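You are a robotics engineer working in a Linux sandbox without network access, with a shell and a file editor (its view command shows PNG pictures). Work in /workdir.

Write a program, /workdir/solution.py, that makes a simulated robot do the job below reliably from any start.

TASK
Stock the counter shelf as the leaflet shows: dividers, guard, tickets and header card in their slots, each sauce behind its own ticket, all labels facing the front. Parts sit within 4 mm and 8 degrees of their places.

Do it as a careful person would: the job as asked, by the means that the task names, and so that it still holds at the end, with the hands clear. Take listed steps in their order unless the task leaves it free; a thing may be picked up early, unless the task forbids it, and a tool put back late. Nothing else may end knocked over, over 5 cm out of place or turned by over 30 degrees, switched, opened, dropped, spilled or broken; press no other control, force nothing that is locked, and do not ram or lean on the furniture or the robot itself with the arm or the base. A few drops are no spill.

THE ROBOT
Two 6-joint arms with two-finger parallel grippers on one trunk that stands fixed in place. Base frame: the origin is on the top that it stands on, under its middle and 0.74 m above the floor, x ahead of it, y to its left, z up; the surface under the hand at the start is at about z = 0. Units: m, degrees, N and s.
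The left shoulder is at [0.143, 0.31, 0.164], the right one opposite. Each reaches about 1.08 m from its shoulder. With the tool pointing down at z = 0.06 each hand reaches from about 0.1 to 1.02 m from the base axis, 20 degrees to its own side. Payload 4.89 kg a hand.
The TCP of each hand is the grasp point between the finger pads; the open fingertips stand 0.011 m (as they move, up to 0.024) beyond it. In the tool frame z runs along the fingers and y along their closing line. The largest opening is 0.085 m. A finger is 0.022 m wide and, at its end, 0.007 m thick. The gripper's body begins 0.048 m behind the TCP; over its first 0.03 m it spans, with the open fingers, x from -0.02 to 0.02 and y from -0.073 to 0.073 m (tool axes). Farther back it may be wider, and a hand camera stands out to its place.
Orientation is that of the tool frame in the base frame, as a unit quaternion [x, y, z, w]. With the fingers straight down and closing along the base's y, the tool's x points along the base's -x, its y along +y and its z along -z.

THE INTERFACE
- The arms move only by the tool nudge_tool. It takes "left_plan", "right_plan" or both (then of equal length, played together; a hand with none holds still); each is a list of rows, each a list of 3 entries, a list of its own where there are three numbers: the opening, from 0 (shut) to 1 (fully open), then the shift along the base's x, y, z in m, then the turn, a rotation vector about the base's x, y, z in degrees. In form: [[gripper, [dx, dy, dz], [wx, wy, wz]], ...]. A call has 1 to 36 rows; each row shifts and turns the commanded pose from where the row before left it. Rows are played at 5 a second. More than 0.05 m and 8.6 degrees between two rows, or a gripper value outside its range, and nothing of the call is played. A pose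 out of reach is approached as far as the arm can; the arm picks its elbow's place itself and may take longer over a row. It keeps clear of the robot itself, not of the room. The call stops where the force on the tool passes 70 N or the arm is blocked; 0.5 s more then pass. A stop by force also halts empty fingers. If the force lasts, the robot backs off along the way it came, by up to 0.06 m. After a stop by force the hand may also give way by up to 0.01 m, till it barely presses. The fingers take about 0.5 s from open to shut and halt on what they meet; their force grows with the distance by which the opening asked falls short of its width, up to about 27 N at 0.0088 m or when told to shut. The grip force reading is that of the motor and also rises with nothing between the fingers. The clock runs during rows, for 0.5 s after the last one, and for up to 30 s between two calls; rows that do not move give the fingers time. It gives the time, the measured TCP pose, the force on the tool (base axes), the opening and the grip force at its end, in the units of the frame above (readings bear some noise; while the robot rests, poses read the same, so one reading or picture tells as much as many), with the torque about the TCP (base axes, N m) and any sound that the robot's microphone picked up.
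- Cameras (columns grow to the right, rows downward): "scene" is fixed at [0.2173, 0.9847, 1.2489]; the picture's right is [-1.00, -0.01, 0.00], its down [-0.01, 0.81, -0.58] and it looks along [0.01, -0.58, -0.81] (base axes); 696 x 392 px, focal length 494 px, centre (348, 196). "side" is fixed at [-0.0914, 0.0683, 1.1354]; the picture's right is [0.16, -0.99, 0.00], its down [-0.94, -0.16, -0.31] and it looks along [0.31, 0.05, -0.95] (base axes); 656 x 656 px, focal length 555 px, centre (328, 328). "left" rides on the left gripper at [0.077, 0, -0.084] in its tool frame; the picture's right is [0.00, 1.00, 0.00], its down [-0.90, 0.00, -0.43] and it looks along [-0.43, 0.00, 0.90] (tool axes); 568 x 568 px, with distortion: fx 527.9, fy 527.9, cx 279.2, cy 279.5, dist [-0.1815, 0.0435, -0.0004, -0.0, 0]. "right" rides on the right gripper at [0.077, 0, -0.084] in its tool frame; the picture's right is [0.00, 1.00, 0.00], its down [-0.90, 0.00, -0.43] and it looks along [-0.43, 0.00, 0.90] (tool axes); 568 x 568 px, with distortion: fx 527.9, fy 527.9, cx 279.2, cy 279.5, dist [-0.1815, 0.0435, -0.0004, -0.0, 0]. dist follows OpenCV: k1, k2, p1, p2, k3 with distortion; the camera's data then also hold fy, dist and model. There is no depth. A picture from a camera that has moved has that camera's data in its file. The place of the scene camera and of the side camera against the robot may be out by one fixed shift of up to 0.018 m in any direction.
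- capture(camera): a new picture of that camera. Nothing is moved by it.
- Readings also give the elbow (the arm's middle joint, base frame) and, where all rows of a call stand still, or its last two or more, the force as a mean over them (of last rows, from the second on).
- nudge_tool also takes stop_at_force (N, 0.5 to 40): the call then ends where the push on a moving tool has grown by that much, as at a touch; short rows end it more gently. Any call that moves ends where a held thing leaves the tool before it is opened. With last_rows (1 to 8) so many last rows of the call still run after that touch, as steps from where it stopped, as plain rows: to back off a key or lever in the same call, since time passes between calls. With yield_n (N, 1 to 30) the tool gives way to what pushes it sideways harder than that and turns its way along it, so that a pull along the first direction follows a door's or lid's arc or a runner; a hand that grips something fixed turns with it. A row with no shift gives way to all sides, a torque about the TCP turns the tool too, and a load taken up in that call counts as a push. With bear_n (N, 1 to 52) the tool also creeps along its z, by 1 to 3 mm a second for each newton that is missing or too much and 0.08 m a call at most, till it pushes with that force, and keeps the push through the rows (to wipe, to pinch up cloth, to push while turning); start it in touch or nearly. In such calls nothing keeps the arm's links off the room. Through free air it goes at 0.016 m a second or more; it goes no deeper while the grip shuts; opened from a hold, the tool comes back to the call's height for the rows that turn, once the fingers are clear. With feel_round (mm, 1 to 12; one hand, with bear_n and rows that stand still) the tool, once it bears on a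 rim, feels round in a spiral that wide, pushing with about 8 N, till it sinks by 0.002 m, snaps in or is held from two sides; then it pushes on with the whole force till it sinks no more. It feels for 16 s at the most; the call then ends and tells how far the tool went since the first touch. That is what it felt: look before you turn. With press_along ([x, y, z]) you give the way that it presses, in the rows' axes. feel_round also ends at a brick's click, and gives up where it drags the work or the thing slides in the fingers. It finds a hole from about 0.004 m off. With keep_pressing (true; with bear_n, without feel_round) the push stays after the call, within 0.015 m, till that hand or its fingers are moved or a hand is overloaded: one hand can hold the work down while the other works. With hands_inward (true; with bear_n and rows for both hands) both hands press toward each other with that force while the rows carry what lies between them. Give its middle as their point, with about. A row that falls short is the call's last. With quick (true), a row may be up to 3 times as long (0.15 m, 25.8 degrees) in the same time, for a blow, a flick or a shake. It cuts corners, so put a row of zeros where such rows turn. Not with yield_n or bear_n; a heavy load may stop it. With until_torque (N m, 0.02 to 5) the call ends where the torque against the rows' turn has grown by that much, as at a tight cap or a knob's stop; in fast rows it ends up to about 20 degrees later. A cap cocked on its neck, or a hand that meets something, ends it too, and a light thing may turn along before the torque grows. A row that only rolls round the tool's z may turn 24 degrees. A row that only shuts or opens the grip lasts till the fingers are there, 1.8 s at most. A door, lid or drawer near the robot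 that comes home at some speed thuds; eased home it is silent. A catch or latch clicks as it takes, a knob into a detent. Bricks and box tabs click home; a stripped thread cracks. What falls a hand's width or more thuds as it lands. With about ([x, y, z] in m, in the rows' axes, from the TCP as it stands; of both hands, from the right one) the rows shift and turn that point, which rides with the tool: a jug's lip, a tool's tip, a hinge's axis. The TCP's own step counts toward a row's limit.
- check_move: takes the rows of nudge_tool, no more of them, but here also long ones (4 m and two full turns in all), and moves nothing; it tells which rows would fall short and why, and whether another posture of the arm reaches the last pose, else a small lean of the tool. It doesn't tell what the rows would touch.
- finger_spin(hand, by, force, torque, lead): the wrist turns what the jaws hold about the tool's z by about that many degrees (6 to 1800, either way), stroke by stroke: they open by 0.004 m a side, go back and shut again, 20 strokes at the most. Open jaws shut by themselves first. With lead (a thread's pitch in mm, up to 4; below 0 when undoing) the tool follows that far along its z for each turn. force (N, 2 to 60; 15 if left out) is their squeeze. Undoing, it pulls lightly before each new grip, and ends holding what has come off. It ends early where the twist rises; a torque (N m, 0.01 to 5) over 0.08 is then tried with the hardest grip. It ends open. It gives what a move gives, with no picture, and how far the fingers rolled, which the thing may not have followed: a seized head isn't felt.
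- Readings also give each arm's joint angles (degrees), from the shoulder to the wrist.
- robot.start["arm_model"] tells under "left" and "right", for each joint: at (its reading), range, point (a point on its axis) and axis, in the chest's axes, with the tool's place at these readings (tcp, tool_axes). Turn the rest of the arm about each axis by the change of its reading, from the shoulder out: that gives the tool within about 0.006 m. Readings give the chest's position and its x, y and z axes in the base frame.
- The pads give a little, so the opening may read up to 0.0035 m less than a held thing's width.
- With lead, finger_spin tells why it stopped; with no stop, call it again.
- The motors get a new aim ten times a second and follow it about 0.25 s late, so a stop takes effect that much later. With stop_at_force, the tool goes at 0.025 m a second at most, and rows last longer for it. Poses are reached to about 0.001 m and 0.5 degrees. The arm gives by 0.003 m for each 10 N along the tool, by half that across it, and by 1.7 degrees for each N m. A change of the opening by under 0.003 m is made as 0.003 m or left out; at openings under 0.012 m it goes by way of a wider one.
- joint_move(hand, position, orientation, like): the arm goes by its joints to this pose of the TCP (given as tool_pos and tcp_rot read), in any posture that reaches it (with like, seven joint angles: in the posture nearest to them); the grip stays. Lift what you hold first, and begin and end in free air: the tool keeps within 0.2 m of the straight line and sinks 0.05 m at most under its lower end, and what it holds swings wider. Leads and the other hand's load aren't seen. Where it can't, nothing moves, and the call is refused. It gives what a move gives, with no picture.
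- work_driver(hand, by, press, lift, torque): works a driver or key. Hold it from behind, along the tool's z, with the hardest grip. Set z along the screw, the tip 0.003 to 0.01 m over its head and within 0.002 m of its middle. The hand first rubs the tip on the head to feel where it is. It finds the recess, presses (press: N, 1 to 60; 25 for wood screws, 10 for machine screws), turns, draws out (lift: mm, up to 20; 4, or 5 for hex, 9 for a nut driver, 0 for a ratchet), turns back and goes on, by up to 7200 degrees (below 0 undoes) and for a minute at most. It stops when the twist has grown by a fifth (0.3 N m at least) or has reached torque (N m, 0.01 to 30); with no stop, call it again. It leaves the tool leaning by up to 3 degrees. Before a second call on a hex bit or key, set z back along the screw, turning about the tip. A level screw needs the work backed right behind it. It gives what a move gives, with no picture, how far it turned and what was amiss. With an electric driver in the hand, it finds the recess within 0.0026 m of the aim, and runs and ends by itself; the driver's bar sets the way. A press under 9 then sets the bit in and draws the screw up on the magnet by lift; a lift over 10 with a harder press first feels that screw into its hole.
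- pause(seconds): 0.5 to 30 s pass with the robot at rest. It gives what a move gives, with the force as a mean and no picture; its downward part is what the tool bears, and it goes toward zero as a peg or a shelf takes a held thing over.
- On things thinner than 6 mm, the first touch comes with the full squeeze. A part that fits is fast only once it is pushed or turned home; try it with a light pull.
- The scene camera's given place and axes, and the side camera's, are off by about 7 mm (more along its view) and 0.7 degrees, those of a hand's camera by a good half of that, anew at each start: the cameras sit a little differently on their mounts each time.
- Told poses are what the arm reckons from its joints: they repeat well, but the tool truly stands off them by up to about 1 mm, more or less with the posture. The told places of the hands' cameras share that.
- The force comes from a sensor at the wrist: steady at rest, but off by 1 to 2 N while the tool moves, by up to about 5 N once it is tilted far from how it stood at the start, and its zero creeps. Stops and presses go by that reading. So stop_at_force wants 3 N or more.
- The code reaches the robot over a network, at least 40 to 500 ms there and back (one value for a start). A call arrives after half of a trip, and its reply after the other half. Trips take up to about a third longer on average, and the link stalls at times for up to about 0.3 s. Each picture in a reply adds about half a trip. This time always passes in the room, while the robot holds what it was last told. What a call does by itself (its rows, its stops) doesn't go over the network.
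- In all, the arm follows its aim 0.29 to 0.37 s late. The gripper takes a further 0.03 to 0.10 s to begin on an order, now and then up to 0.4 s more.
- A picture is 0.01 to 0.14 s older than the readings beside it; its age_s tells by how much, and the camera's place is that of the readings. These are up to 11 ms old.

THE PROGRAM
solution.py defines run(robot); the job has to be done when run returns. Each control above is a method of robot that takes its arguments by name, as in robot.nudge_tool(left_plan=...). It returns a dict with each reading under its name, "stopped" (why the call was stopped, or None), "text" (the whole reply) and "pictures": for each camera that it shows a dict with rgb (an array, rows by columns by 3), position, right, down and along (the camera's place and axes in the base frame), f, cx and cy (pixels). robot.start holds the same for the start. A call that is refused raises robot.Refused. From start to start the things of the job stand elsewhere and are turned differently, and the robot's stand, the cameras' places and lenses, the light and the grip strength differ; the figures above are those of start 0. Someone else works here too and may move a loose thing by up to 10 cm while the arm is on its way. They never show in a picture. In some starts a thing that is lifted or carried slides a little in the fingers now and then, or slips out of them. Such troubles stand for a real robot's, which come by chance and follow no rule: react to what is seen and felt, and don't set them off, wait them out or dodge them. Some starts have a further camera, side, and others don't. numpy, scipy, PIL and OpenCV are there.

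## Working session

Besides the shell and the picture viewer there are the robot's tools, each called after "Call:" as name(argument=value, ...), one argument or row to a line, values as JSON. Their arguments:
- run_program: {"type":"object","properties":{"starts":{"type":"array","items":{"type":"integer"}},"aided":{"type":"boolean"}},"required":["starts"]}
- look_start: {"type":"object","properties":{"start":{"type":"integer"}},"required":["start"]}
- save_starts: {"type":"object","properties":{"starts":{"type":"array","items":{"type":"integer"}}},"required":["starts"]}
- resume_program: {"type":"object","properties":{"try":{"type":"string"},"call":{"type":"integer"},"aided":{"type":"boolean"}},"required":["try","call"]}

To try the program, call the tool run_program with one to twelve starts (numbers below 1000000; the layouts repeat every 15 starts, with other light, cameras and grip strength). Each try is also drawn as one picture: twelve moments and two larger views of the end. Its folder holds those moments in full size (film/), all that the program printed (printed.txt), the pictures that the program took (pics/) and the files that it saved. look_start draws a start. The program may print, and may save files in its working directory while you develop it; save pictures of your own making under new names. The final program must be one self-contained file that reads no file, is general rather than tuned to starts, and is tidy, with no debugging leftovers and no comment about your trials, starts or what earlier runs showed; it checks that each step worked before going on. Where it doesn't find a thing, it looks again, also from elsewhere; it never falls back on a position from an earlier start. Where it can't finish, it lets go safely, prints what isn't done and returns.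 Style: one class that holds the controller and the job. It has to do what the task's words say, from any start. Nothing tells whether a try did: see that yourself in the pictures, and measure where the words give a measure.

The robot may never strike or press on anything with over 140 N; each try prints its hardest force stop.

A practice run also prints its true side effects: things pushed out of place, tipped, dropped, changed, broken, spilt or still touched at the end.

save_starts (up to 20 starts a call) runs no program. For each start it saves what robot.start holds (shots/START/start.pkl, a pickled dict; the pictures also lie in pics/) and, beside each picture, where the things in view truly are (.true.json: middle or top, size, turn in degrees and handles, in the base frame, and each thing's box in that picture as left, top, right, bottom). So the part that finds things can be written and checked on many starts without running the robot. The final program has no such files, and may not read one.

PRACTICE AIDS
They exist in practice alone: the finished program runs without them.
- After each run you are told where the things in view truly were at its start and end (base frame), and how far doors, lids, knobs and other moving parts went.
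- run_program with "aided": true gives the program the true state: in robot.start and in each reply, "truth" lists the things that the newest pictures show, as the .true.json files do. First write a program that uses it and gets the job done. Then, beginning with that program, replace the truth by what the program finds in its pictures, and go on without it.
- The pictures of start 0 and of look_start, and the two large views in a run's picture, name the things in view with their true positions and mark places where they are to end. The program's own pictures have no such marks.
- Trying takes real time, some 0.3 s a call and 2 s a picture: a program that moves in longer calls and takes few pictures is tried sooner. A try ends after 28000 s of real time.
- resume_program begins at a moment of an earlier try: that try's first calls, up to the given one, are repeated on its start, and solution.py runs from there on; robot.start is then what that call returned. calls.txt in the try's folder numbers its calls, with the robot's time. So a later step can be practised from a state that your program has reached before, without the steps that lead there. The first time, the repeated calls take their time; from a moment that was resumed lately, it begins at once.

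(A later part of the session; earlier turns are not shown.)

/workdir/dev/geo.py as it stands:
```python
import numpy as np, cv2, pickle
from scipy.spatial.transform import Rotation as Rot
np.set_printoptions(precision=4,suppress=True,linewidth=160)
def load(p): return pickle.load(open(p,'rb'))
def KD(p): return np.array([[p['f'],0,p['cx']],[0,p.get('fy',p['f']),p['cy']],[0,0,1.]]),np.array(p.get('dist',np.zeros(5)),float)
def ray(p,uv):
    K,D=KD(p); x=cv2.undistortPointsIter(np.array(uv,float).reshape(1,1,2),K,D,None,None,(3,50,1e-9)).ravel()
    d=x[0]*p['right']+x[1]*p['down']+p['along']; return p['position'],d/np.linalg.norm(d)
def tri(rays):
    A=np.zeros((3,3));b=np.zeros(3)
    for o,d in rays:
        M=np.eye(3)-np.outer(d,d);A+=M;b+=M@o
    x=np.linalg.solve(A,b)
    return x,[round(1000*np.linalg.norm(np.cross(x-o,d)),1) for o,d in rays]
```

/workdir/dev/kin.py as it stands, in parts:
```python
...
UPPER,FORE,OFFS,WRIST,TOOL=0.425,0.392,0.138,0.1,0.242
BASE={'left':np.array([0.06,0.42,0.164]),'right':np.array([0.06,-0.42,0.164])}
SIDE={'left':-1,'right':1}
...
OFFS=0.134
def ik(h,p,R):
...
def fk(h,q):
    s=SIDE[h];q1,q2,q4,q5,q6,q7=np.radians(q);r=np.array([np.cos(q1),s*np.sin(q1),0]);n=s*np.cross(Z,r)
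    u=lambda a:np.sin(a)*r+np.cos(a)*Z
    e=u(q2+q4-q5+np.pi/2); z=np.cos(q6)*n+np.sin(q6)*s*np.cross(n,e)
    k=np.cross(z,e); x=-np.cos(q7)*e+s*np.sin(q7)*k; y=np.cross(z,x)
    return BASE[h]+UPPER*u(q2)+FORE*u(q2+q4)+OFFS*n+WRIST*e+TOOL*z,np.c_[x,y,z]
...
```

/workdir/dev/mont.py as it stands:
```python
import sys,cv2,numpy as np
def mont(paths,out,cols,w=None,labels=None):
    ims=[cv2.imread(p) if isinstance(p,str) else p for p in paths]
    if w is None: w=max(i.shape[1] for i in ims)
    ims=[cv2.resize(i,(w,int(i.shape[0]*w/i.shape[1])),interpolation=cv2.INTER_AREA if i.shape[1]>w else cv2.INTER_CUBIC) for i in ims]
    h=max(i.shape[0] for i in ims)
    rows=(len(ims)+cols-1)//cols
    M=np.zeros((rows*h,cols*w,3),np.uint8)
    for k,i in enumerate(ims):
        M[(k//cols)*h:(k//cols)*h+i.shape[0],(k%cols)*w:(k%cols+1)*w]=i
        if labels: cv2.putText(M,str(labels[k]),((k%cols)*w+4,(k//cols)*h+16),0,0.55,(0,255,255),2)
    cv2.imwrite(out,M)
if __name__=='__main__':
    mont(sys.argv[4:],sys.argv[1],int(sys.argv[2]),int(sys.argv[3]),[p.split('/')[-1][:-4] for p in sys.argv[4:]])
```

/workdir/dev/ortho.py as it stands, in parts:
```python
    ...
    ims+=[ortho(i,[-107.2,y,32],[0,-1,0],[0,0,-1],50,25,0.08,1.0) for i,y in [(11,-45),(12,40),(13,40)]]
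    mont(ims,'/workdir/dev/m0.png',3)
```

Call:
run_program(
  starts=[1],
)

```text
start 1: the program ran to its end; ended at 204 s after 670 calls; force stops 0; side effects: none; picture: runs/008_start1/film.png
truly, at the start (base frame, m): shelf divider middle [0.343, -0.236, 0.032], turned 17.0 degrees; shelf divider middle [0.357, -0.282, 0.032], turned 17.0 degrees; shelf divider middle [0.372, -0.328, 0.032], turned 17.0 degrees; front guard middle [0.359, -0.436, 0.022], turned 17.0 degrees; header card middle [0.345, -0.393, 0.046], turned 17.0 degrees; peanut butter price ticket middle [0.198, -0.376, 0.028], turned -73.0 degrees; sesame paste price ticket middle [0.257, -0.358, 0.028], turned -73.0 degrees; hot pot dip price ticket middle [0.175, -0.302, 0.028], turned -73.0 degrees; oyster sauce price ticket middle [0.234, -0.283, 0.028], turned -73.0 degrees; small sesame paste jar middle [0.304, 0.421, 0.044], turned -20.0 degrees; small peanut butter jar middle [0.331, 0.348, 0.044], turned -105.0 degrees; small hot pot dip jar middle [0.358, 0.274, 0.052], turned 5.0 degrees; small peanut butter jar middle [0.378, 0.448, 0.044], turned -150.0 degrees; small sesame paste jar middle [0.404, 0.374, 0.044], turned -90.0 degrees; small hot pot dip jar middle [0.431, 0.301, 0.052], turned -55.0 degrees; small oyster sauce bottle middle [0.478, 0.401, 0.063], turned -125.0 degrees
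truly, at the end (base frame, m): shelf divider middle [0.343, -0.236, 0.032], turned 17.0 degrees; shelf divider middle [0.357, -0.282, 0.032], turned 17.0 degrees; shelf divider middle [0.372, -0.328, 0.032], turned 17.0 degrees; front guard middle [0.359, -0.436, 0.022], turned 17.0 degrees; header card middle [0.345, -0.393, 0.046], turned 17.0 degrees; peanut butter price ticket middle [0.198, -0.376, 0.028], turned -73.0 degrees; sesame paste price ticket middle [0.257, -0.358, 0.028], turned -73.0 degrees; hot pot dip price ticket middle [0.175, -0.302, 0.028], turned -73.0 degrees; oyster sauce price ticket middle [0.234, -0.283, 0.028], turned -73.0 degrees; small sesame paste jar middle [0.304, 0.421, 0.044], turned -20.0 degrees; small peanut butter jar middle [0.331, 0.348, 0.044], turned -105.0 degrees; small hot pot dip jar middle [0.358, 0.274, 0.052], turned 5.0 degrees; small peanut butter jar middle [0.378, 0.448, 0.044], turned -150.0 degrees; small sesame paste jar middle [0.404, 0.374, 0.044], turned -90.0 degrees; small hot pot dip jar middle [0.431, 0.301, 0.052], turned -55.0 degrees; small oyster sauce bottle middle [0.478, 0.401, 0.063], turned -125.0 degrees
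no clear posture reaches the last pose from here; it does with the tool turned by [-7.0, 13.0, 0.0] degrees about the base axes)
right hand would fall short: row 22, 23, 24, 25, 26, 27, 28, 29, 30, 31, 32, 33, 34, 35, 36 (row 22: the arm would meet the robot's body; short by 0.003 m and 0.0 degrees; no clear posture reaches the last pose from here; it does with the tool turned by [-30.0, 5.0, 0.0] degrees about the base axes)
right hand would fall short: row 32, 33, 34, 35, 36 (row 32: joint 6 at its end (1 is at the shoulder); short by 0.007 m and 0.0 degrees; another posture of the arm reaches the last pose)
right hand would fall short: row 30, 31, 32, 33, 34, 35, 36 (row 30: joint 6 at its end (1 is at the shoulder); short by 0.01 m and 0.0 degrees; no clear posture reaches the last pose from here; it does with the tool turned by [-3.0, 15.0, 1.0] degrees about the base axes)
left go [0.3 0.8 0.4] err [-0.4 -0.7 -0.1] [-0.04  0.11  0.03] F [0.0, -0.2, 0.1] q [-75.1, -8.0, 0.0, 89.6, 81.6, 90.1, -30.1] t 110.7 []
left go [-0.2  0.8  0.4] err [-0.8 -1.   0.4] [-0.22  0.29  0.11] F [0.0, 0.3, -0.1] q [-141.3, -6.5, 0.0, 88.2, 81.8, 90.3, -31.2] t 114.5 []
[-141.3, -6.5, 0.0, 88.2, 81.8, 90.3, -31.2]
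right hand would fall short: row 22, 23, 24, 25, 26, 27, 28, 29, 30, 31, 32, 33, 34, 35, 36 (row 22: the arm would meet the robot's body; short by 0.004 m and 0.0 degrees; no clear posture reaches the last pose from here)
right hand would fall short: row 24, 25, 26, 27, 28, 29, 30, 31, 32, 33, 34, 35, 36 (row 24: the arm would meet the robot's body; short by 0.009 m and 0.0 degrees; no clear posture reaches the last pose from here)
right go [ 0.5  -0.3   0.35] err [0.  0.7 0.8] [0.23 0.11 0.  ] F [-0.5, 0.8, -0.1] q [-1.8, -7.5, 0.0, 96.4, 88.8, 89.8, -1.9] t 146.4 []
right hand would fall short: row 29, 30, 31, 32, 33, 34, 35, 36 (row 29: the arm would meet the other arm; short by 0.006 m and 0.0 degrees; no clear posture reaches the last pose from here)
right hand would fall short: row 21, 22, 23, 24, 25, 26, 27, 28, 29, 30, 31, 32, 33, 34, 35, 36 (row 21: the arm would meet the other arm; short by 0.003 m and 0.0 degrees; no clear posture reaches the last pose from here)
every row is in reach
right hand would fall short: row 28, 29, 30, 31, 32, 33, 34 (row 28: the arm would meet the robot's body; short by 0.005 m and 0.0 degrees; no clear posture reaches the last pose from here; it does with the tool turned by [-28.0, -5.0, 9.0] degrees about the base axes)
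```

```bash
cd /workdir; head -12 runs/008_start1/printed.txt | cut -c1-200; python3 - <<'E'
import sys;sys.path.insert(0,'dev')
from geo import *
from mont import *
ims=[]
for k in range(8):
    d=load(f'runs/008_start1/g{k}.pkl');p=d['pic'];L=d['last']
    pos=np.array(L['left_tool_pos']);R=Rot.from_quat(L['left_tcp_rot']).as_matrix()
    ax=1 if k<4 else 0
    res=0.5 if k<7 else 0.6
    u,v=np.meshgrid(np.arange(-125,125,res),np.arange(-210,40,res) if k<7 else np.arange(-300,-50,res))
    X=pos+(u[...,None]*R[:,ax]+v[...,None]*R[:,2])/1000
    K,D=KD(p);C=np.c_[p['right'],p['down'],p['along']]
    uv=cv2.projectPoints(((X.reshape(-1,3)-p['position'])@C),np.zeros(3),np.zeros(3),K,D)[0].reshape(*u.shape,2).astype(np.float32)
    im=cv2.remap(p['rgb'][...,::-1],uv[...,0],uv[...,1],cv2.INTER_CUBIC);im=(255*(im/255.)**0.55).astype(np.uint8)
    o=im.copy()
    for a in range(-120,121,20):
        x=int((a+125)/res);cv2.line(o,(x,0),(x,999),(0,0,255),1);cv2.putText(im,str(a),(x-8,im.shape[0]-4),0,0.35,(0,0,255))
    for a in range(-300,41,20):
        y=int((a-v[0,0])/res);cv2.line(o,(0,y),(999,y),(0,0,255),1);cv2.putText(im,str(a),(0,y),0,0.35,(0,0,255))
    ims.append(cv2.addWeighted(im,0.7,o,0.3,0));print(k,L['left_opening'])
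mont(ims,'dev/m0.png',4,500)
E
```

```text
left go [0.42 0.25 0.4 ] err [ 0.1  0.5 -0.5] [ 0.08 -0.08 -0.08] F [0.4, 0.3, 0.1] q [5.6, -15.3, 0.0, 95.3, 80.2, 90.1, 95.5] t 3.6 []
right go [0.42   0.0589 0.4835] err [ 0.1  0.4 -0. ] [ 0.22 -0.    0.  ] F [-1.8, 2.3, -0.7] q [18.3, -6.5, 0.0, 104.6, 131.9, 30.8, -52.0] t 7.7 []
left go [0.42 0.25 0.4 ] err [0.1 0.5 0.5] [ 0.08 -0.08 -0.08] F [0.2, 0.1, -0.1] q [5.6, -15.2, 0.0, 95.2, 80.1, 90.1, 95.5] t 9.1 []
left go [0.42 0.25 0.4 ] err [0.1 0.5 0.5] [ 0.08 -0.08 -0.08] F [0.0, 0.1, -0.2] q [5.6, -15.2, 0.0, 95.2, 80.1, 90.1, 95.5] t 12.8 []
left go [0.42 0.25 0.4 ] err [0.1 0.5 0.5] [ 0.08 -0.08 -0.08] F [0.4, 0.2, -0.3] q [5.6, -15.2, 0.0, 95.2, 80.1, 90.1, 95.5] t 16.7 []
left go [0.42 0.25 0.4 ] err [0.1 0.5 0.4] [ 0.08 -0.08 -0.08] F [0.3, 0.1, -0.1] q [5.6, -15.2, 0.0, 95.2, 80.1, 90.1, 95.5] t 20.5 []
left go [0.42 0.25 0.4 ] err [0.  0.4 0. ] [ 0.    0.23 -0.11] F [0.1, 0.0, -0.2] q [5.6, -15.1, 0.0, 95.1, 79.8, 90.0, 5.5] t 26.3 []
left go [0.42 0.25 0.4 ] err [0.  0.4 0. ] [0.   0.23 0.  ] F [0.1, 0.1, 0.0] q [5.6, -15.1, 0.0, 95.1, 79.8, 90.0, 5.5] t 30.4 []
left go [0.42 0.25 0.4 ] err [-0.2  0.1 -0.2] [ 0.08  0.08 -0.16] F [-0.3, 0.4, 0.1] q [5.7, -15.1, 0.0, 95.2, 80.0, 90.1, -84.5] t 36.0 []
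left go [0.42 0.35 0.3 ] err [-0.1 -0.3  0.6] [-0.11  0.11 -0.23] F [-0.1, 0.2, 0.0] q [-10.4, -20.6, 0.0, 113.4, 92.7, 89.9, -10.6] t 41.8 []
left go [0.42 0.6  0.35] err [-0.2 -0.3  0.3] [-0.11  0.11 -0.23] F [-0.4, 0.1, -0.2] q [-46.0, -15.2, 0.0, 102.5, 87.1, 90.0, -46.2] t 44.7 []
right go [ 0.5  -0.3   0.35] err [-0.1  0.5  0.9] [0.23 0.11 0.  ] F [0.0, 0.3, -0.1] q [-1.9, -7.6, 0.0, 96.4, 88.8, 89.8, -1.9] t 48.8 []
0 0.0853
1 0.0591
2 0.0124
3 0.0
4 0.0
5 0.0848
6 0.0848
7 0.0848
```

View /workdir/dev/m0.png

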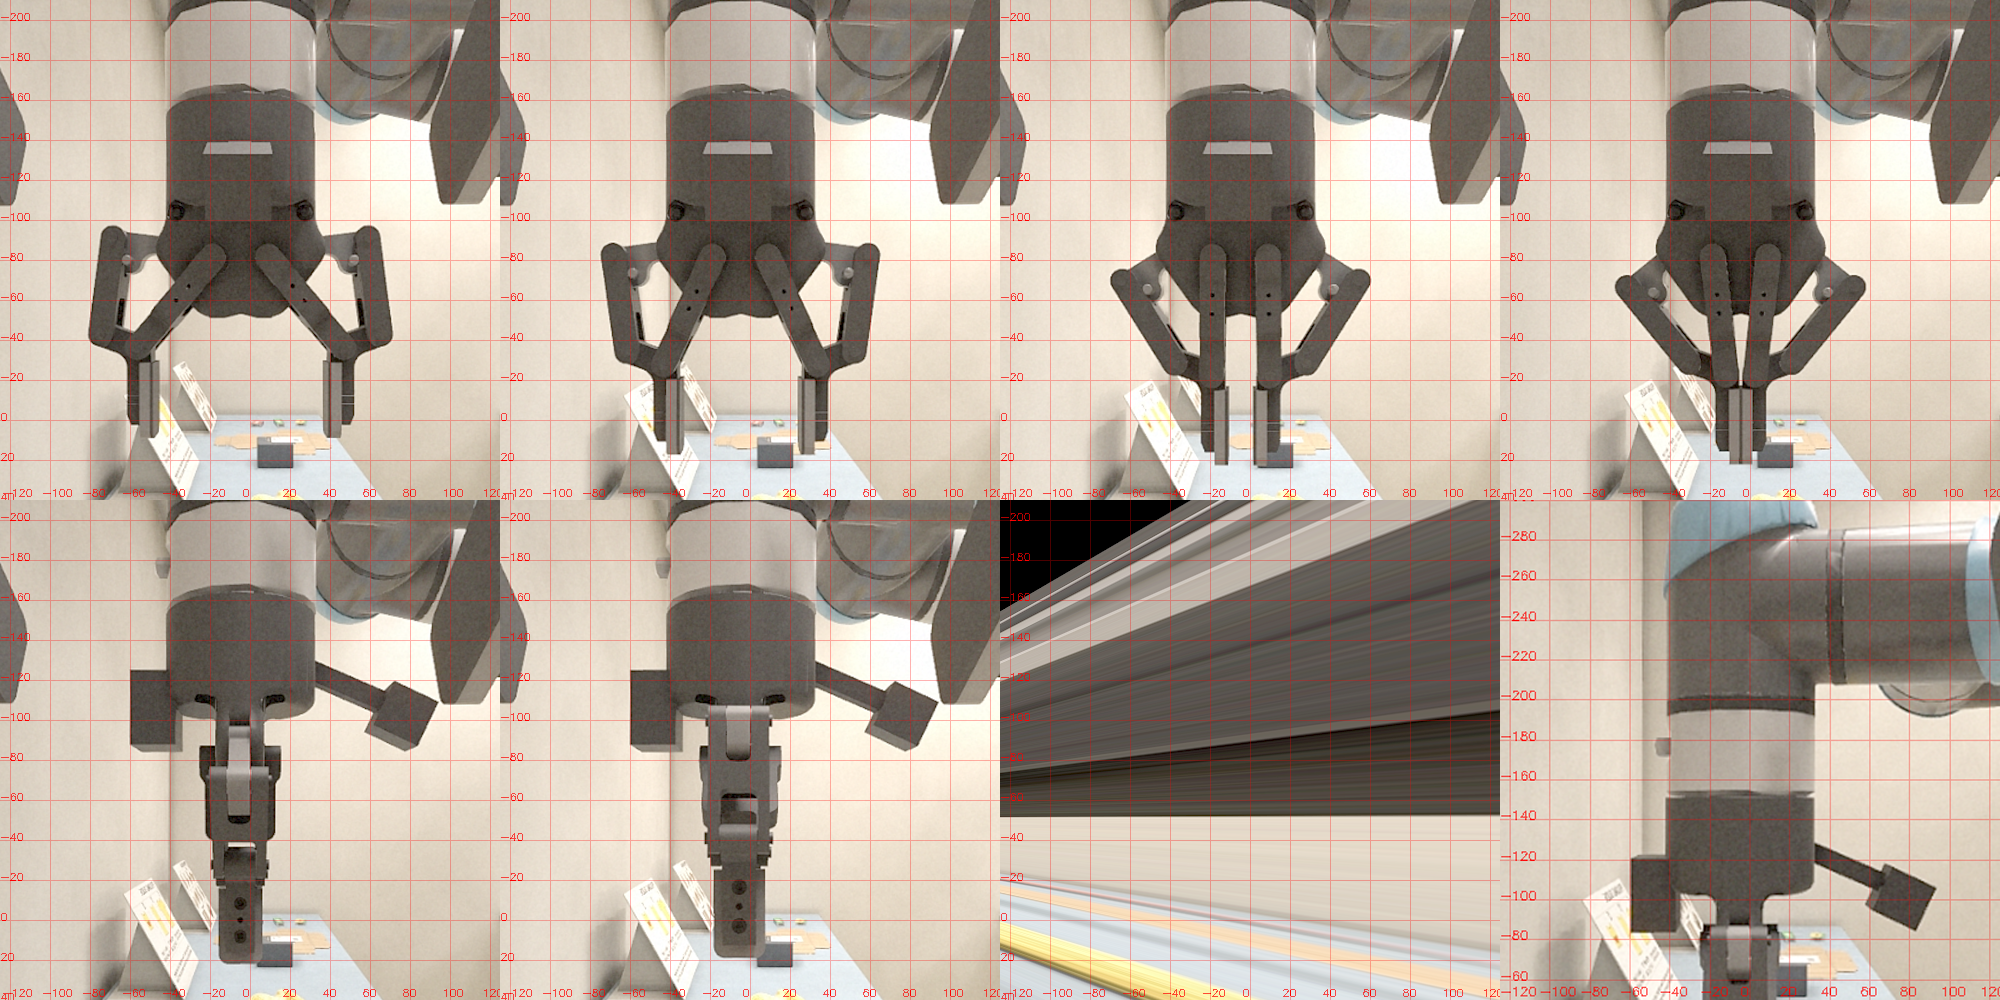

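```bash
cd /workdir; cat > dev/fitcol.py <<'E'
import sys,re;sys.path.insert(0,'/workdir/dev')
from geo import *
from kin import *
from collections import Counter
O=load('/workdir/runs/008_start1/oracle.pkl')
D=[]
for i,(h,poses,g,t,qs,op) in enumerate(O):
    m=re.search(r'\(row (\d+): (.*?); short by ([\d.]+) m and ([\d.]+) deg',t)
    if not m: D.append((i,'ok' if 'every' in t else t[:40],None,None));continue
    k=int(m[1])-1;p,R=poses[k]
    if k>0:
        d=poses[k-1][0]-p;p=p+d/np.linalg.norm(d)*float(m[3])
    D.append((i,m[2] if k>1 else 'early',p,R,float(m[3]),float(m[4])))
def frames(h,p,R):
    q=ik(h,p,R)
    if q is None: return None
    s=SIDE[h];q1,q2,q4,q5,q6,q7=np.radians(q);r=np.array([np.cos(q1),s*np.sin(q1),0]);n=s*np.cross(Z,r)
    u=lambda a:np.sin(a)*r+np.cos(a)*Z
    e=u(q2+q4-q5+np.pi/2);b=BASE[h];E=b+UPPER*u(q2);W=E+FORE*u(q2+q4)
    return dict(q=q,b=b,n=n,e=e,E=E,W=W,p=p,R=R,r=r)
def sd(a,b,c,d):
    t=np.linspace(0,1,60)[:,None];P=a+t*(b-a);v=d-c;s=np.clip((P-c)@v/max(v@v,1e-12),0,1)[:,None]
    return np.linalg.norm(P-c-s*v,axis=1).min()
if __name__=='__main__':
    for a,b in[(0,260),(260,390),(390,520),(520,640)]: print(Counter(d[1] for d in D[a:b]))
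    for d in D[:260]:
        if d[2] is None or 'meet' not in d[1] or d[0]>110: continue
        f=frames('right',d[2],d[3])
        if f is None: print(d[0],'noik');continue
        b,n,e,E,W,p,R=[f[k] for k in 'bneEWpR']
        up=(b+.138*n,E+.138*n);w1=W+OFFS*n;w2=w1+.1*e
        print(d[0],d[1][-6:],np.round(f['q'][1:]).astype(int),'z%.2f'%p[2],'up-w1 %d up-w2 %d up-tool %d up-cam %d| col-W %d col-tool %d'%tuple(1000*np.array([sd(*up,W,w1),sd(*up,w2,w2),sd(*up,w2,p),sd(*up,*[p+R@[.08,0,-.1]]*2),sd(b,b-.16*Z,W,w1),sd(b,b-.16*Z,w2,p)])),d[4:])
E
python3 dev/fitcol.py
```

```text
Counter({"the arm would meet the robot's body": 215, "the arm can't take that pose from this posture": 22, 'ok': 14, 'joint 6 at its end (1 is at the shoulder)': 9})
Counter({'the arm would meet the other arm': 75, "the arm would meet the robot's body": 35, 'early': 20})
Counter({'the arm would meet the other arm': 92, "the arm would meet the robot's body": 26, 'early': 12})
Counter({'ok': 61, "the arm would meet the robot's body": 58, 'the arm would meet the other arm': 1})
1 s body [-53 153 137  69 -45] z0.23 up-w1 175 up-w2 271 up-tool 251 up-cam 194| col-W 190 col-tool 299 (0.011, 0.0)
2 s body [-54 142  78  59  99] z0.21 up-w1 241 up-w2 285 up-tool 170 up-cam 260| col-W 268 col-tool 274 (0.007, 0.0)
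3 s body [ -23  159  146  106 -105] z0.06 up-w1 139 up-w2 237 up-tool 225 up-cam 272| col-W 151 col-tool 246 (0.009, 0.0)
4 s body [-67 143 104  85  95] z0.26 up-w1 236 up-w2 313 up-tool 212 up-cam 256| col-W 261 col-tool 261 (0.009, 0.0)
6 s body [-43 138  72  94   4] z0.18 up-w1 262 up-w2 302 up-tool 101 up-cam 140| col-W 294 col-tool 154 (0.006, 0.0)
7 s body [-43 154 111  90 -13] z0.09 up-w1 171 up-w2 244 up-tool 177 up-cam 105| col-W 186 col-tool 221 (0.01, 0.0)
8 s body [-53 118  59 104 -41] z0.34 up-w1 345 up-w2 395 up-tool 203 up-cam 272| col-W 419 col-tool 210 (0.008, 0.0)
9 s body [ -52  152   97   92 -139] z0.11 up-w1 183 up-w2 240 up-tool 140 up-cam 217| col-W 199 col-tool 186 (0.006, 0.0)
10 s body [ -53  138   85   90 -107] z0.21 up-w1 262 up-w2 322 up-tool 159 up-cam 243| col-W 294 col-tool 208 (0.007, 0.0)
11 s body [-14 151 102  96  25] z0.03 up-w1 189 up-w2 254 up-tool 164 up-cam 105| col-W 205 col-tool 153 (0.005, 0.0)
12 s body [-53 124  72  94 113] z0.31 up-w1 325 up-w2 386 up-tool 197 up-cam 295| col-W 385 col-tool 228 (0.006, 0.0)
13 s body [-20 159 181  98  61] z0.15 up-w1 138 up-w2 230 up-tool 230 up-cam 262| col-W 149 col-tool 282 (0.019, 0.0)
14 s body [-48 153 106  90  99] z0.10 up-w1 177 up-w2 245 up-tool 164 up-cam 196| col-W 192 col-tool 211 (0.008, 0.0)
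15 s body [ -54  157  107  118 -125] z0.12 up-w1 155 up-w2 220 up-tool 169 up-cam 243| col-W 168 col-tool 156 (0.008, 0.0)
17 s body [-46 159 129  61 -34] z0.13 up-w1 143 up-w2 230 up-tool 202 up-cam 133| col-W 155 col-tool 263 (0.005, 0.0)
18 s body [ -29  134   64   93 -162] z0.18 up-w1 280 up-w2 314 up-tool 92 up-cam 220| col-W 318 col-tool 150 (0.009, 0.0)
19 s body [-52 133  81  90 124] z0.24 up-w1 284 up-w2 346 up-tool 170 up-cam 272| col-W 324 col-tool 216 (0.006, 0.0)
21 s body [-53 138  86  90 -15] z0.21 up-w1 260 up-w2 320 up-tool 159 up-cam 163| col-W 291 col-tool 207 (0.007, 0.0)
22 s body [-61 145  86 132 102] z0.23 up-w1 224 up-w2 275 up-tool 208 up-cam 172| col-W 247 col-tool 144 (0.011, 0.0)
23 s body [ 13 159 198 110 -63] z0.03 up-w1 140 up-w2 218 up-tool 218 up-cam 283| col-W 151 col-tool 283 (0.01, 0.0)
24 s body [-52 132  80  90 -99] z0.25 up-w1 292 up-w2 354 up-tool 174 up-cam 263| col-W 335 col-tool 220 (0.005, 0.0)
25 s body [ -35  158  105   87 -139] z0.04 up-w1 145 up-w2 205 up-tool 137 up-cam 203| col-W 157 col-tool 179 (0.007, 0.0)
27 s body [-32 153 102 106 108] z0.07 up-w1 180 up-w2 243 up-tool 163 up-cam 184| col-W 196 col-tool 147 (0.007, 0.0)
29 s body [ -46  144   84  113 -132] z0.16 up-w1 229 up-w2 279 up-tool 158 up-cam 254| col-W 253 col-tool 131 (0.007, 0.0)
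30 s body [-53 137  85  90  85] z0.22 up-w1 264 up-w2 325 up-tool 160 up-cam 223| col-W 297 col-tool 209 (0.007, 0.0)
31 s body [ -22  159  137   90 -110] z0.03 up-w1 141 up-w2 233 up-tool 208 up-cam 250| col-W 153 col-tool 247 (0.004, 0.0)
32 s body [-57 130  61  90  -3] z0.25 up-w1 300 up-w2 336 up-tool 110 up-cam 175| col-W 346 col-tool 172 (0.008, 0.0)
33 s body [ -53  142   90   90 -154] z0.18 up-w1 239 up-w2 299 up-tool 154 up-cam 257| col-W 265 col-tool 204 (0.008, 0.0)
34 s body [ -9 157 123 127  69] z0.03 up-w1 153 up-w2 236 up-tool 209 up-cam 165| col-W 166 col-tool 149 (0.009, 0.0)
35 s body [-53 140  87  90  36] z0.20 up-w1 252 up-w2 312 up-tool 156 up-cam 165| col-W 281 col-tool 205 (0.007, 0.0)
37 s body [-47 155 107  90  76] z0.09 up-w1 167 up-w2 235 up-tool 161 up-cam 162| col-W 181 col-tool 209 (0.006, 0.0)
39 s body [-42 159 124  89  93] z0.08 up-w1 142 up-w2 225 up-tool 183 up-cam 203| col-W 154 col-tool 228 (0.004, 0.0)
40 s body [ -55  120   73   94 -143] z0.35 up-w1 340 up-w2 408 up-tool 233 up-cam 356| col-W 410 col-tool 260 (0.003, 0.0)
41 s body [-53 148  96  90 -28] z0.14 up-w1 205 up-w2 266 up-tool 152 up-cam 120| col-W 225 col-tool 202 (0.007, 0.0)
42 s body [-52 147  94  90 127] z0.15 up-w1 214 up-w2 275 up-tool 153 up-cam 228| col-W 235 col-tool 203 (0.008, 0.0)
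43 s body [-52 144  85  93  30] z0.16 up-w1 228 up-w2 278 up-tool 124 up-cam 122| col-W 251 col-tool 172 (0.008, 0.0)
45 s body [-42 140  80 118 112] z0.19 up-w1 252 up-w2 302 up-tool 178 up-cam 190| col-W 282 col-tool 136 (0.01, 0.0)
46 s body [ -5 159 146  50  -6] z0.04 up-w1 140 up-w2 237 up-tool 229 up-cam 167| col-W 151 col-tool 275 (0.018, 0.0)
47 s body [ -52  139   84   90 -148] z0.20 up-w1 255 up-w2 312 up-tool 147 up-cam 256| col-W 285 col-tool 199 (0.009, 0.0)
49 s body [-40 158 107 124 -39] z0.09 up-w1 149 up-w2 212 up-tool 171 up-cam 164| col-W 161 col-tool 135 (0.003, 0.0)
50 s body [-29 159 130  90 -38] z0.04 up-w1 140 up-w2 227 up-tool 194 up-cam 143| col-W 152 col-tool 235 (0.008, 0.0)
51 s body [ -52  150   97   90 -168] z0.13 up-w1 198 up-w2 259 up-tool 152 up-cam 241| col-W 216 col-tool 202 (0.007, 0.0)
53 s body [-53 137  87  76 101] z0.23 up-w1 267 up-w2 331 up-tool 183 up-cam 273| col-W 300 col-tool 261 (0.009, 0.0)
54 s body [-54 138  73 128 -52] z0.25 up-w1 261 up-w2 304 up-tool 205 up-cam 259| col-W 293 col-tool 137 (0.009, 0.0)
55 s body [-28 159 131  90 -77] z0.04 up-w1 140 up-w2 229 up-tool 196 up-cam 197| col-W 152 col-tool 237 (0.01, 0.0)
56 s body [ -53  118   52  103 -122] z0.33 up-w1 344 up-w2 384 up-tool 177 up-cam 305| col-W 419 col-tool 192 (0.005, 0.0)
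57 s body [-43 148  88 120 134] z0.14 up-w1 209 up-w2 260 up-tool 171 up-cam 198| col-W 229 col-tool 127 (0.003, 0.0)
58 s body [-53 137  85  90  87] z0.22 up-w1 265 up-w2 326 up-tool 161 up-cam 225| col-W 298 col-tool 209 (0.007, 0.0)
59 s body [ -52  133   81   90 -125] z0.25 up-w1 287 up-w2 348 up-tool 170 up-cam 275| col-W 327 col-tool 217 (0.005, 0.0)
61 s body [ -23  159  171   86 -113] z0.13 up-w1 140 up-w2 238 up-tool 238 up-cam 311| col-W 152 col-tool 283 (0.019, 0.0)
62 s body [-49 147  91 110 123] z0.15 up-w1 214 up-w2 269 up-tool 161 up-cam 197| col-W 235 col-tool 147 (0.007, 0.0)
63 s body [-16 159 168 126  36] z0.12 up-w1 137 up-w2 236 up-tool 236 up-cam 213| col-W 149 col-tool 259 (0.004, 0.0)
65 s body [-56 149  93  53 -65] z0.18 up-w1 200 up-w2 255 up-tool 185 up-cam 120| col-W 219 col-tool 272 (0.01, 0.0)
66 s body [-44 129  54 103  16] z0.25 up-w1 303 up-w2 329 up-tool 118 up-cam 172| col-W 351 col-tool 129 (0.006, 0.0)
67 s body [-43 147  92  90 -51] z0.12 up-w1 213 up-w2 270 up-tool 142 up-cam 143| col-W 233 col-tool 191 (0.003, 0.0)
69 s body [-25 157 111 112 -54] z0.04 up-w1 150 up-w2 219 up-tool 168 up-cam 167| col-W 163 col-tool 128 (0.004, 0.0)
70 s body [-42 151  94  72   9] z0.10 up-w1 189 up-w2 243 up-tool 144 up-cam 103| col-W 206 col-tool 231 (0.004, 0.0)
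71 s body [-20 159 139  90  89] z0.03 up-w1 140 up-w2 233 up-tool 211 up-cam 225| col-W 151 col-tool 249 (0.006, 0.0)
73 s body [-63 146  94  92 -63] z0.18 up-w1 218 up-w2 279 up-tool 156 up-cam 171| col-W 239 col-tool 200 (0.003, 0.0)
74 s body [-53 147  94  90  10] z0.15 up-w1 215 up-w2 275 up-tool 152 up-cam 115| col-W 236 col-tool 202 (0.007, 0.0)
75 s body [-20 159 153  88 -35] z0.05 up-w1 138 up-w2 238 up-tool 231 up-cam 186| col-W 150 col-tool 269 (0.01, 0.0)
77 s body [-53 146  93  91 -14] z0.15 up-w1 218 up-w2 277 up-tool 150 up-cam 120| col-W 239 col-tool 200 (0.004, 0.0)
78 s body [-42 143  86  76  56] z0.15 up-w1 236 up-w2 290 up-tool 145 up-cam 188| col-W 261 col-tool 234 (0.007, 0.0)
79 s body [-21 159 167  73  71] z0.11 up-w1 138 up-w2 237 up-tool 237 up-cam 255| col-W 150 col-tool 281 (0.029, 0.0)
80 s body [-53 130  78  91  23] z0.27 up-w1 301 up-w2 363 up-tool 182 up-cam 207| col-W 348 col-tool 223 (0.008, 0.0)
81 s body [ -44  159  115   90 -153] z0.06 up-w1 143 up-w2 215 up-tool 161 up-cam 236| col-W 155 col-tool 209 (0.006, 0.0)
82 s body [-53 138  86  90  11] z0.21 up-w1 260 up-w2 320 up-tool 159 up-cam 160| col-W 291 col-tool 207 (0.007, 0.0)
83 s body [ -46  159  143   61 -118] z0.18 up-w1 143 up-w2 239 up-tool 226 up-cam 267| col-W 155 col-tool 276 (0.015, 0.0)
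85 s body [-49 152 104  90  70] z0.11 up-w1 183 up-w2 249 up-tool 162 up-cam 159| col-W 199 col-tool 210 (0.007, 0.0)
86 s body [ -52  155  103   90 -170] z0.09 up-w1 164 up-w2 226 up-tool 147 up-cam 228| col-W 178 col-tool 198 (0.003, 0.0)
87 s body [-20 153  94  67 -85] z0.06 up-w1 177 up-w2 229 up-tool 145 up-cam 125| col-W 193 col-tool 233 (0.006, 0.0)
89 s body [-58 137  76 100 -58] z0.22 up-w1 269 up-w2 318 up-tool 137 up-cam 209| col-W 303 col-tool 158 (0.007, 0.0)
90 s body [-75 151  99 110  97] z0.20 up-w1 190 up-w2 251 up-tool 168 up-cam 167| col-W 207 col-tool 161 (0.01, 0.0)
91 s body [-76 152 103  95 102] z0.19 up-w1 185 up-w2 252 up-tool 165 up-cam 195| col-W 201 col-tool 200 (0.006, 0.0)
92 s body [-53 112  73  75 -56] z0.42 up-w1 364 up-w2 442 up-tool 303 up-cam 313| col-W 460 col-tool 358 (0.003, 0.0)
93 s body [-48 159 119  87  63] z0.09 up-w1 142 up-w2 219 up-tool 171 up-cam 153| col-W 154 col-tool 221 (0.007, 0.0)
94 s body [-52 133  81  90 -73] z0.24 up-w1 285 up-w2 346 up-tool 169 up-cam 233| col-W 325 col-tool 216 (0.005, 0.0)
95 s body [-39 145  80 108  -1] z0.13 up-w1 222 up-w2 263 up-tool 126 up-cam 118| col-W 244 col-tool 112 (0.004, 0.0)
97 s body [-52 134  82  90  12] z0.24 up-w1 279 up-w2 340 up-tool 167 up-cam 180| col-W 317 col-tool 214 (0.006, 0.0)
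98 s body [-39 131  60 104 117] z0.23 up-w1 293 up-w2 325 up-tool 119 up-cam 191| col-W 337 col-tool 127 (0.003, 0.0)
99 s body [-24 135  74  89  66] z0.16 up-w1 278 up-w2 327 up-tool 129 up-cam 200| col-W 315 col-tool 188 (0.008, 0.0)
100 s body [-53 125  75  92 106] z0.30 up-w1 321 up-w2 385 up-tool 202 up-cam 297| col-W 379 col-tool 239 (0.006, 0.0)
101 s body [ -60  141   81  102 -111] z0.20 up-w1 244 up-w2 294 up-tool 136 up-cam 235| col-W 271 col-tool 148 (0.005, 0.0)
102 s body [-39 159 128 117 -12] z0.10 up-w1 142 up-w2 228 up-tool 201 up-cam 141| col-W 154 col-tool 201 (0.009, 0.0)
103 s body [-53 144  80 114 -13] z0.18 up-w1 228 up-w2 272 up-tool 149 up-cam 150| col-W 252 col-tool 113 (0.005, 0.0)
105 s body [-30 147  82  73 -72] z0.11 up-w1 214 up-w2 256 up-tool 121 up-cam 115| col-W 234 col-tool 221 (0.01, 0.0)
106 s body [ -27  159  132   89 -127] z0.04 up-w1 140 up-w2 229 up-tool 197 up-cam 256| col-W 152 col-tool 239 (0.004, 0.0)
107 s body [-49 149 100  90  76] z0.13 up-w1 200 up-w2 265 up-tool 164 up-cam 175| col-W 218 col-tool 211 (0.008, 0.0)
109 s body [-40 142  77  65  25] z0.17 up-w1 243 up-w2 286 up-tool 148 up-cam 175| col-W 270 col-tool 256 (0.01, 0.0)
110 s body [-47 148  96  95  79] z0.14 up-w1 210 up-w2 273 up-tool 160 up-cam 173| col-W 230 col-tool 193 (0.005, 0.0)
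```

```bash
cd /workdir; cat > dev/fitcol2.py <<'E'
from fitcol import *
from scipy.optimize import least_squares
def hand(op):
    y=op/2;t=.011+np.sqrt(.0575**2-(y-.0057)**2)-.044;S=[]
    cy=.057+.005*op/.085;cz=-.065-.023*op/.085
    for s in(-1,1):
        for x in(-.007,.007):
            S+=[[x,s*(y+.004),t-.004,.004],[x,s*(y+.007),t-.02,.006],[x,s*(y+.025),t-.051,.006],[x,s*cy,cz,.006]]
    return np.array(S)
def seg(P,a,b):
    v=b-a;s=np.clip(((P-a)*v).sum(-1)/np.maximum((v*v).sum(-1),1e-12),0,1);return np.linalg.norm(P-a-s[...,None]*v,axis=-1)
rows=[]
for i,(h,poses,g,t,qs,op) in enumerate(O):
    m=re.search(r'\(row (\d+): (.*?); short by',t)
    ql=qs['left'];L=frames('left',*fk('left',ql[:2]+ql[3:]))
    if m and 'meet' in m[2] and int(m[1])>2:
        k=int(m[1])-1;ks=[(k-1,1),(k,-1)]
    elif m and int(m[1])>2: ks=[(int(m[1])-2,1)]
    elif not m: ks=[(len(poses)-1,1),(len(poses)-6,1)]
    else: continue
    for k,sg in ks:
        f=frames('right',*poses[k])
        if f is not None: rows.append((i,sg,f,L,op,m[2][-4:] if m else ''))
A={k:np.array([r[2][k] for r in rows])[:,None] for k in 'bneEWpr'};R=np.array([r[2]['R'] for r in rows]);Q=np.array([r[2]['q'] for r in rows])
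Lf={k:np.array([r[3][k] for r in rows])[:,None] for k in 'bneEWp'};SG=np.array([r[1] for r in rows]);H=np.array([hand(r[4]) for r in rows])
P0=dict(rc=.08,c0=.02,c1=.17,rh=.087,lh=.135,ru=.06,re=.08,le=.135,rf=.06,rw=.06,lw=0.,rw2=.055,rt=.04,rcam=.018,rblk=.018,px0=-.02,pz0=.1,px1=-.2,pz1=.6,rp=.025,rb=.06,zb=.03,rs=.08,ls=0.06)
def clear(m):
    g=type('g',(),m);b,n,e,E,W,p=[A[k] for k in 'bneEWp'];t=np.linspace(0,1,12)[None,:,None]
    T=lambda v:p+np.einsum('nij,nkj->nki',R,np.broadcast_to(v,(len(R),)+np.shape(v)[-2:]))
    w1=W+OFFS*n;w2=w1+.1*e
    mov=dict(hous=(b+g.lh*n,g.rh),up=(b+.138*n+t*(E-b),g.ru),elb=(E+g.le*n,g.re),fore=(E+t*(W-E),g.rf),w1=(W+g.lw*n+t*(OFFS-g.lw)*n,g.rw),w2=(w1+t*.1*e,g.rw2),
      tool=(T(np.array([[0,0,z] for z in np.linspace(-.24,-.11,8)])),g.rt),palm=(T(np.array([[0,y,-.075] for y in(-.02,0,.02)])),.024),fing=(T(H[...,:3]),H[...,3]),cam=(T(np.array([[.08,0,-.1]])),g.rcam),blk=(T(np.array([[-.042,0,-.095],[-.042,0,-.112]])),g.rblk))
    def arm(F):
        b,n,E=F['b'],F['n'],F['E'];f=b*[1,1,0]
        return dict(col=(f+g.c0*Z,f+g.c1*Z,g.rc),sh=(b,b+g.ls*n,g.rs),hous=(b+g.lh*n,b+g.lh*n,g.rh),up=(b+.138*n,E+.138*n,g.ru),elb=(E+g.le*n,E+g.le*n,g.re))
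    pole=dict(pole=(np.array([g.px0,0,g.pz0]),np.array([g.px1,0,g.pz1]),g.rp),foot=(np.array([0,0,g.zb]),np.array([0,0,g.zb]),g.rb))
    out={}
    for k,(P,r) in mov.items():
        for nm,S in(('',pole),('o',arm(Lf)),('s',arm(A))):
            if nm=='s' and k in('hous','up','elb','fore'): continue
            for j,(a,c,rr) in S.items(): out[k+'-'+nm+j]=(seg(P,a,c)-r-rr).min(1)
    out['q4']=(159.2-Q[:,2])*.007
    return out
keys=list(P0)
def res(x):
    c=np.array(list(clear(dict(zip(keys,x))).values())).min(0)
    return np.r_[np.minimum(c*SG,0)*1000,(x-list(P0.values()))*15]
s=least_squares(res,list(P0.values()),loss='soft_l1',x_scale=.01,max_nfev=40)
m=dict(zip(keys,s.x));print({k:round(float(v),3) for k,v in m.items()})
C=clear(m);N=list(C);c=np.array(list(C.values()));w=c.argmin(0);c=c.min(0)*1000
for j in sorted(set(w)):
    a=(w==j)&(SG>0);b=(w==j)&(SG<0)
    print(N[j],a.sum(),b.sum(),'okmin',np.sort(c[a])[:3].round(0),'failmax',np.sort(c[b])[::-1][:5].round(0))
E
cd dev; python3 fitcol2.py
```

```text
{'rc': 0.08, 'c0': 0.02, 'c1': 0.167, 'rh': 0.087, 'lh': 0.135, 'ru': 0.057, 're': 0.058, 'le': 0.122, 'rf': 0.066, 'rw': 0.054, 'lw': -0.0, 'rw2': 0.049, 'rt': 0.028, 'rcam': 0.016, 'rblk': 0.015, 'px0': -0.019, 'pz0': 0.101, 'px1': -0.148, 'pz1': 0.617, 'rp': 0.033, 'rb': 0.04, 'zb': 0.064, 'rs': 0.081, 'ls': 0.028}
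up-pole 79 66 okmin [-4. -2. -2.] failmax [ 1.  1. -0. -0. -1.]
elb-pole 4 6 okmin [ 2. 56. 59.] failmax [-0. -2. -4. -4. -4.]
fore-pole 17 10 okmin [1. 4. 4.] failmax [ 1. -1. -2. -3. -3.]
w1-pole 67 26 okmin [-10.  -6.  -4.] failmax [5. 5. 4. 2. 2.]
w2-pole 11 3 okmin [-8. -1.  1.] failmax [  0. -10. -16.]
w2-ocol 8 4 okmin [-13.  -9.  -9.] failmax [  3. -13. -13. -18.]
w2-osh 2 2 okmin [ 2. 11.] failmax [ 6. -2.]
w2-oup 4 3 okmin [ 5. 13. 18.] failmax [63. 12.  8.]
tool-ocol 0 1 okmin [] failmax [-4.]
palm-pole 1 1 okmin [-1.] failmax [-3.]
fing-pole 56 14 okmin [-9.  1.  3.] failmax [ 7.  4.  1. -0. -0.]
fing-foot 5 4 okmin [-6.  5.  8.] failmax [  9.   0.  -2. -15.]
fing-ocol 87 82 okmin [-14.  -9.  -9.] failmax [21. 21. 19. 18. 18.]
fing-osh 17 17 okmin [-6. -5. -4.] failmax [ 1. -0. -1. -1. -2.]
fing-ohous 3 3 okmin [-3.  6. 13.] failmax [10.  2. -5.]
fing-scol 10 8 okmin [ 8.  9. 10.] failmax [16. 15.  9.  6.  6.]
fing-ssh 21 20 okmin [-2.  2.  2.] failmax [12.  0. -1. -1. -1.]
fing-shous 54 46 okmin [-3. -2. -1.] failmax [2. 1. 1. 1. 1.]
fing-sup 3 0 okmin [65. 80. 87.] failmax []
cam-pole 16 10 okmin [0. 2. 6.] failmax [ 6.  5.  1.  0. -0.]
cam-ocol 28 29 okmin [-6. -5. -5.] failmax [13.  5.  4.  3.  3.]
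cam-osh 12 12 okmin [-4. -1. -0.] failmax [12.  4.  2.  1.  0.]
cam-ohous 3 3 okmin [-5. -0.  2.] failmax [ -3.  -5. -10.]
cam-oup 1 1 okmin [23.] failmax [19.]
cam-scol 0 1 okmin [] failmax [7.]
cam-shous 18 17 okmin [-2. -1. -0.] failmax [ 5.  5. -1. -1. -1.]
blk-pole 20 4 okmin [-3.  8. 10.] failmax [ 1.  1.  0. -9.]
blk-foot 1 0 okmin [6.] failmax []
blk-ocol 47 48 okmin [-7. -5. -5.] failmax [15. 14. 11. 10.  8.]
blk-osh 15 16 okmin [-8. -4. -2.] failmax [14. 11.  9.  4.  1.]
blk-ohous 4 3 okmin [-5. -0.  5.] failmax [ 3.  2. -8.]
blk-shous 3 1 okmin [  8.  10. 138.] failmax [0.]
q4 42 38 okmin [-3. -2. -2.] failmax [9. 5. 3. 2. 1.]
```

```bash
cd /workdir/dev; cat > /tmp/a.py <<'E'
import sys;sys.path.insert(0,'/workdir/dev')
src=open('/workdir/dev/fitcol2.py').read().split("keys=list(P0)")[0]
exec(src)
import matplotlib
E
python3 -c "import matplotlib; print(matplotlib.__version__)"; cat > /tmp/a.py <<'E'
import sys;sys.path.insert(0,'/workdir/dev')
src=open('/workdir/dev/fitcol2.py').read().split("keys=list(P0)")[0]
exec(src)
im=np.full((700,1500,3),255,np.uint8)
for j,r in enumerate(rows):
    if not(260<=r[0]<520) or r[5]!=' arm' or r[1]<0: continue
    S=np.r_[H[j],[[.08,0,-.1,.016],[-.042,0,-.095,.015],[-.042,0,-.112,.015]],[[0,0,z,.038] for z in np.linspace(-.24,-.11,8)]]
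    P=r[2]['p']+S[:,:3]@r[2]['R'].T-[.06,.42,0];d=np.hypot(P[:,0],P[:,1])-S[:,3];k=d.argmin()
    col=(0,0,255) if k<len(H[j]) else (0,160,0) if k==len(H[j]) else (255,0,0) if k<len(H[j])+3 else (0,0,0)
    cv2.circle(im,(int(d[k]*5000-200),int(690-P[k,2]*2500)),3,col,-1)
    if P[k,2]<.12: cv2.circle(im,(int(d[k]*5000+500),int(-np.degrees(np.arctan2(P[k,1],P[k,0]))*5)+50),3,col,-1)
for d in range(60,140,10):
  for o in(-200,500): cv2.line(im,(d*5+o,0),(d*5+o,700),(200,200,200));cv2.putText(im,str(d),(d*5+o,12),0,.4,(0,0,0))
for z in range(0,280,20): cv2.putText(im,str(z),(0,690-int(z*2.5)),0,.4,(0,0,0))
for a in range(0,130,15): cv2.putText(im,str(a),(740,50+a*5),0,.4,(0,0,0))
cv2.imwrite('/workdir/dev/m0.png',im[:,:1200])
E
python3 /tmp/a.py
```

```text
Traceback (most recent call last):
  File "<string>", line 1, in <module>
    import matplotlib; print(matplotlib.__version__)
    ^^^^^^^^^^^^^^^^^
ModuleNotFoundError: No module named 'matplotlib'
```

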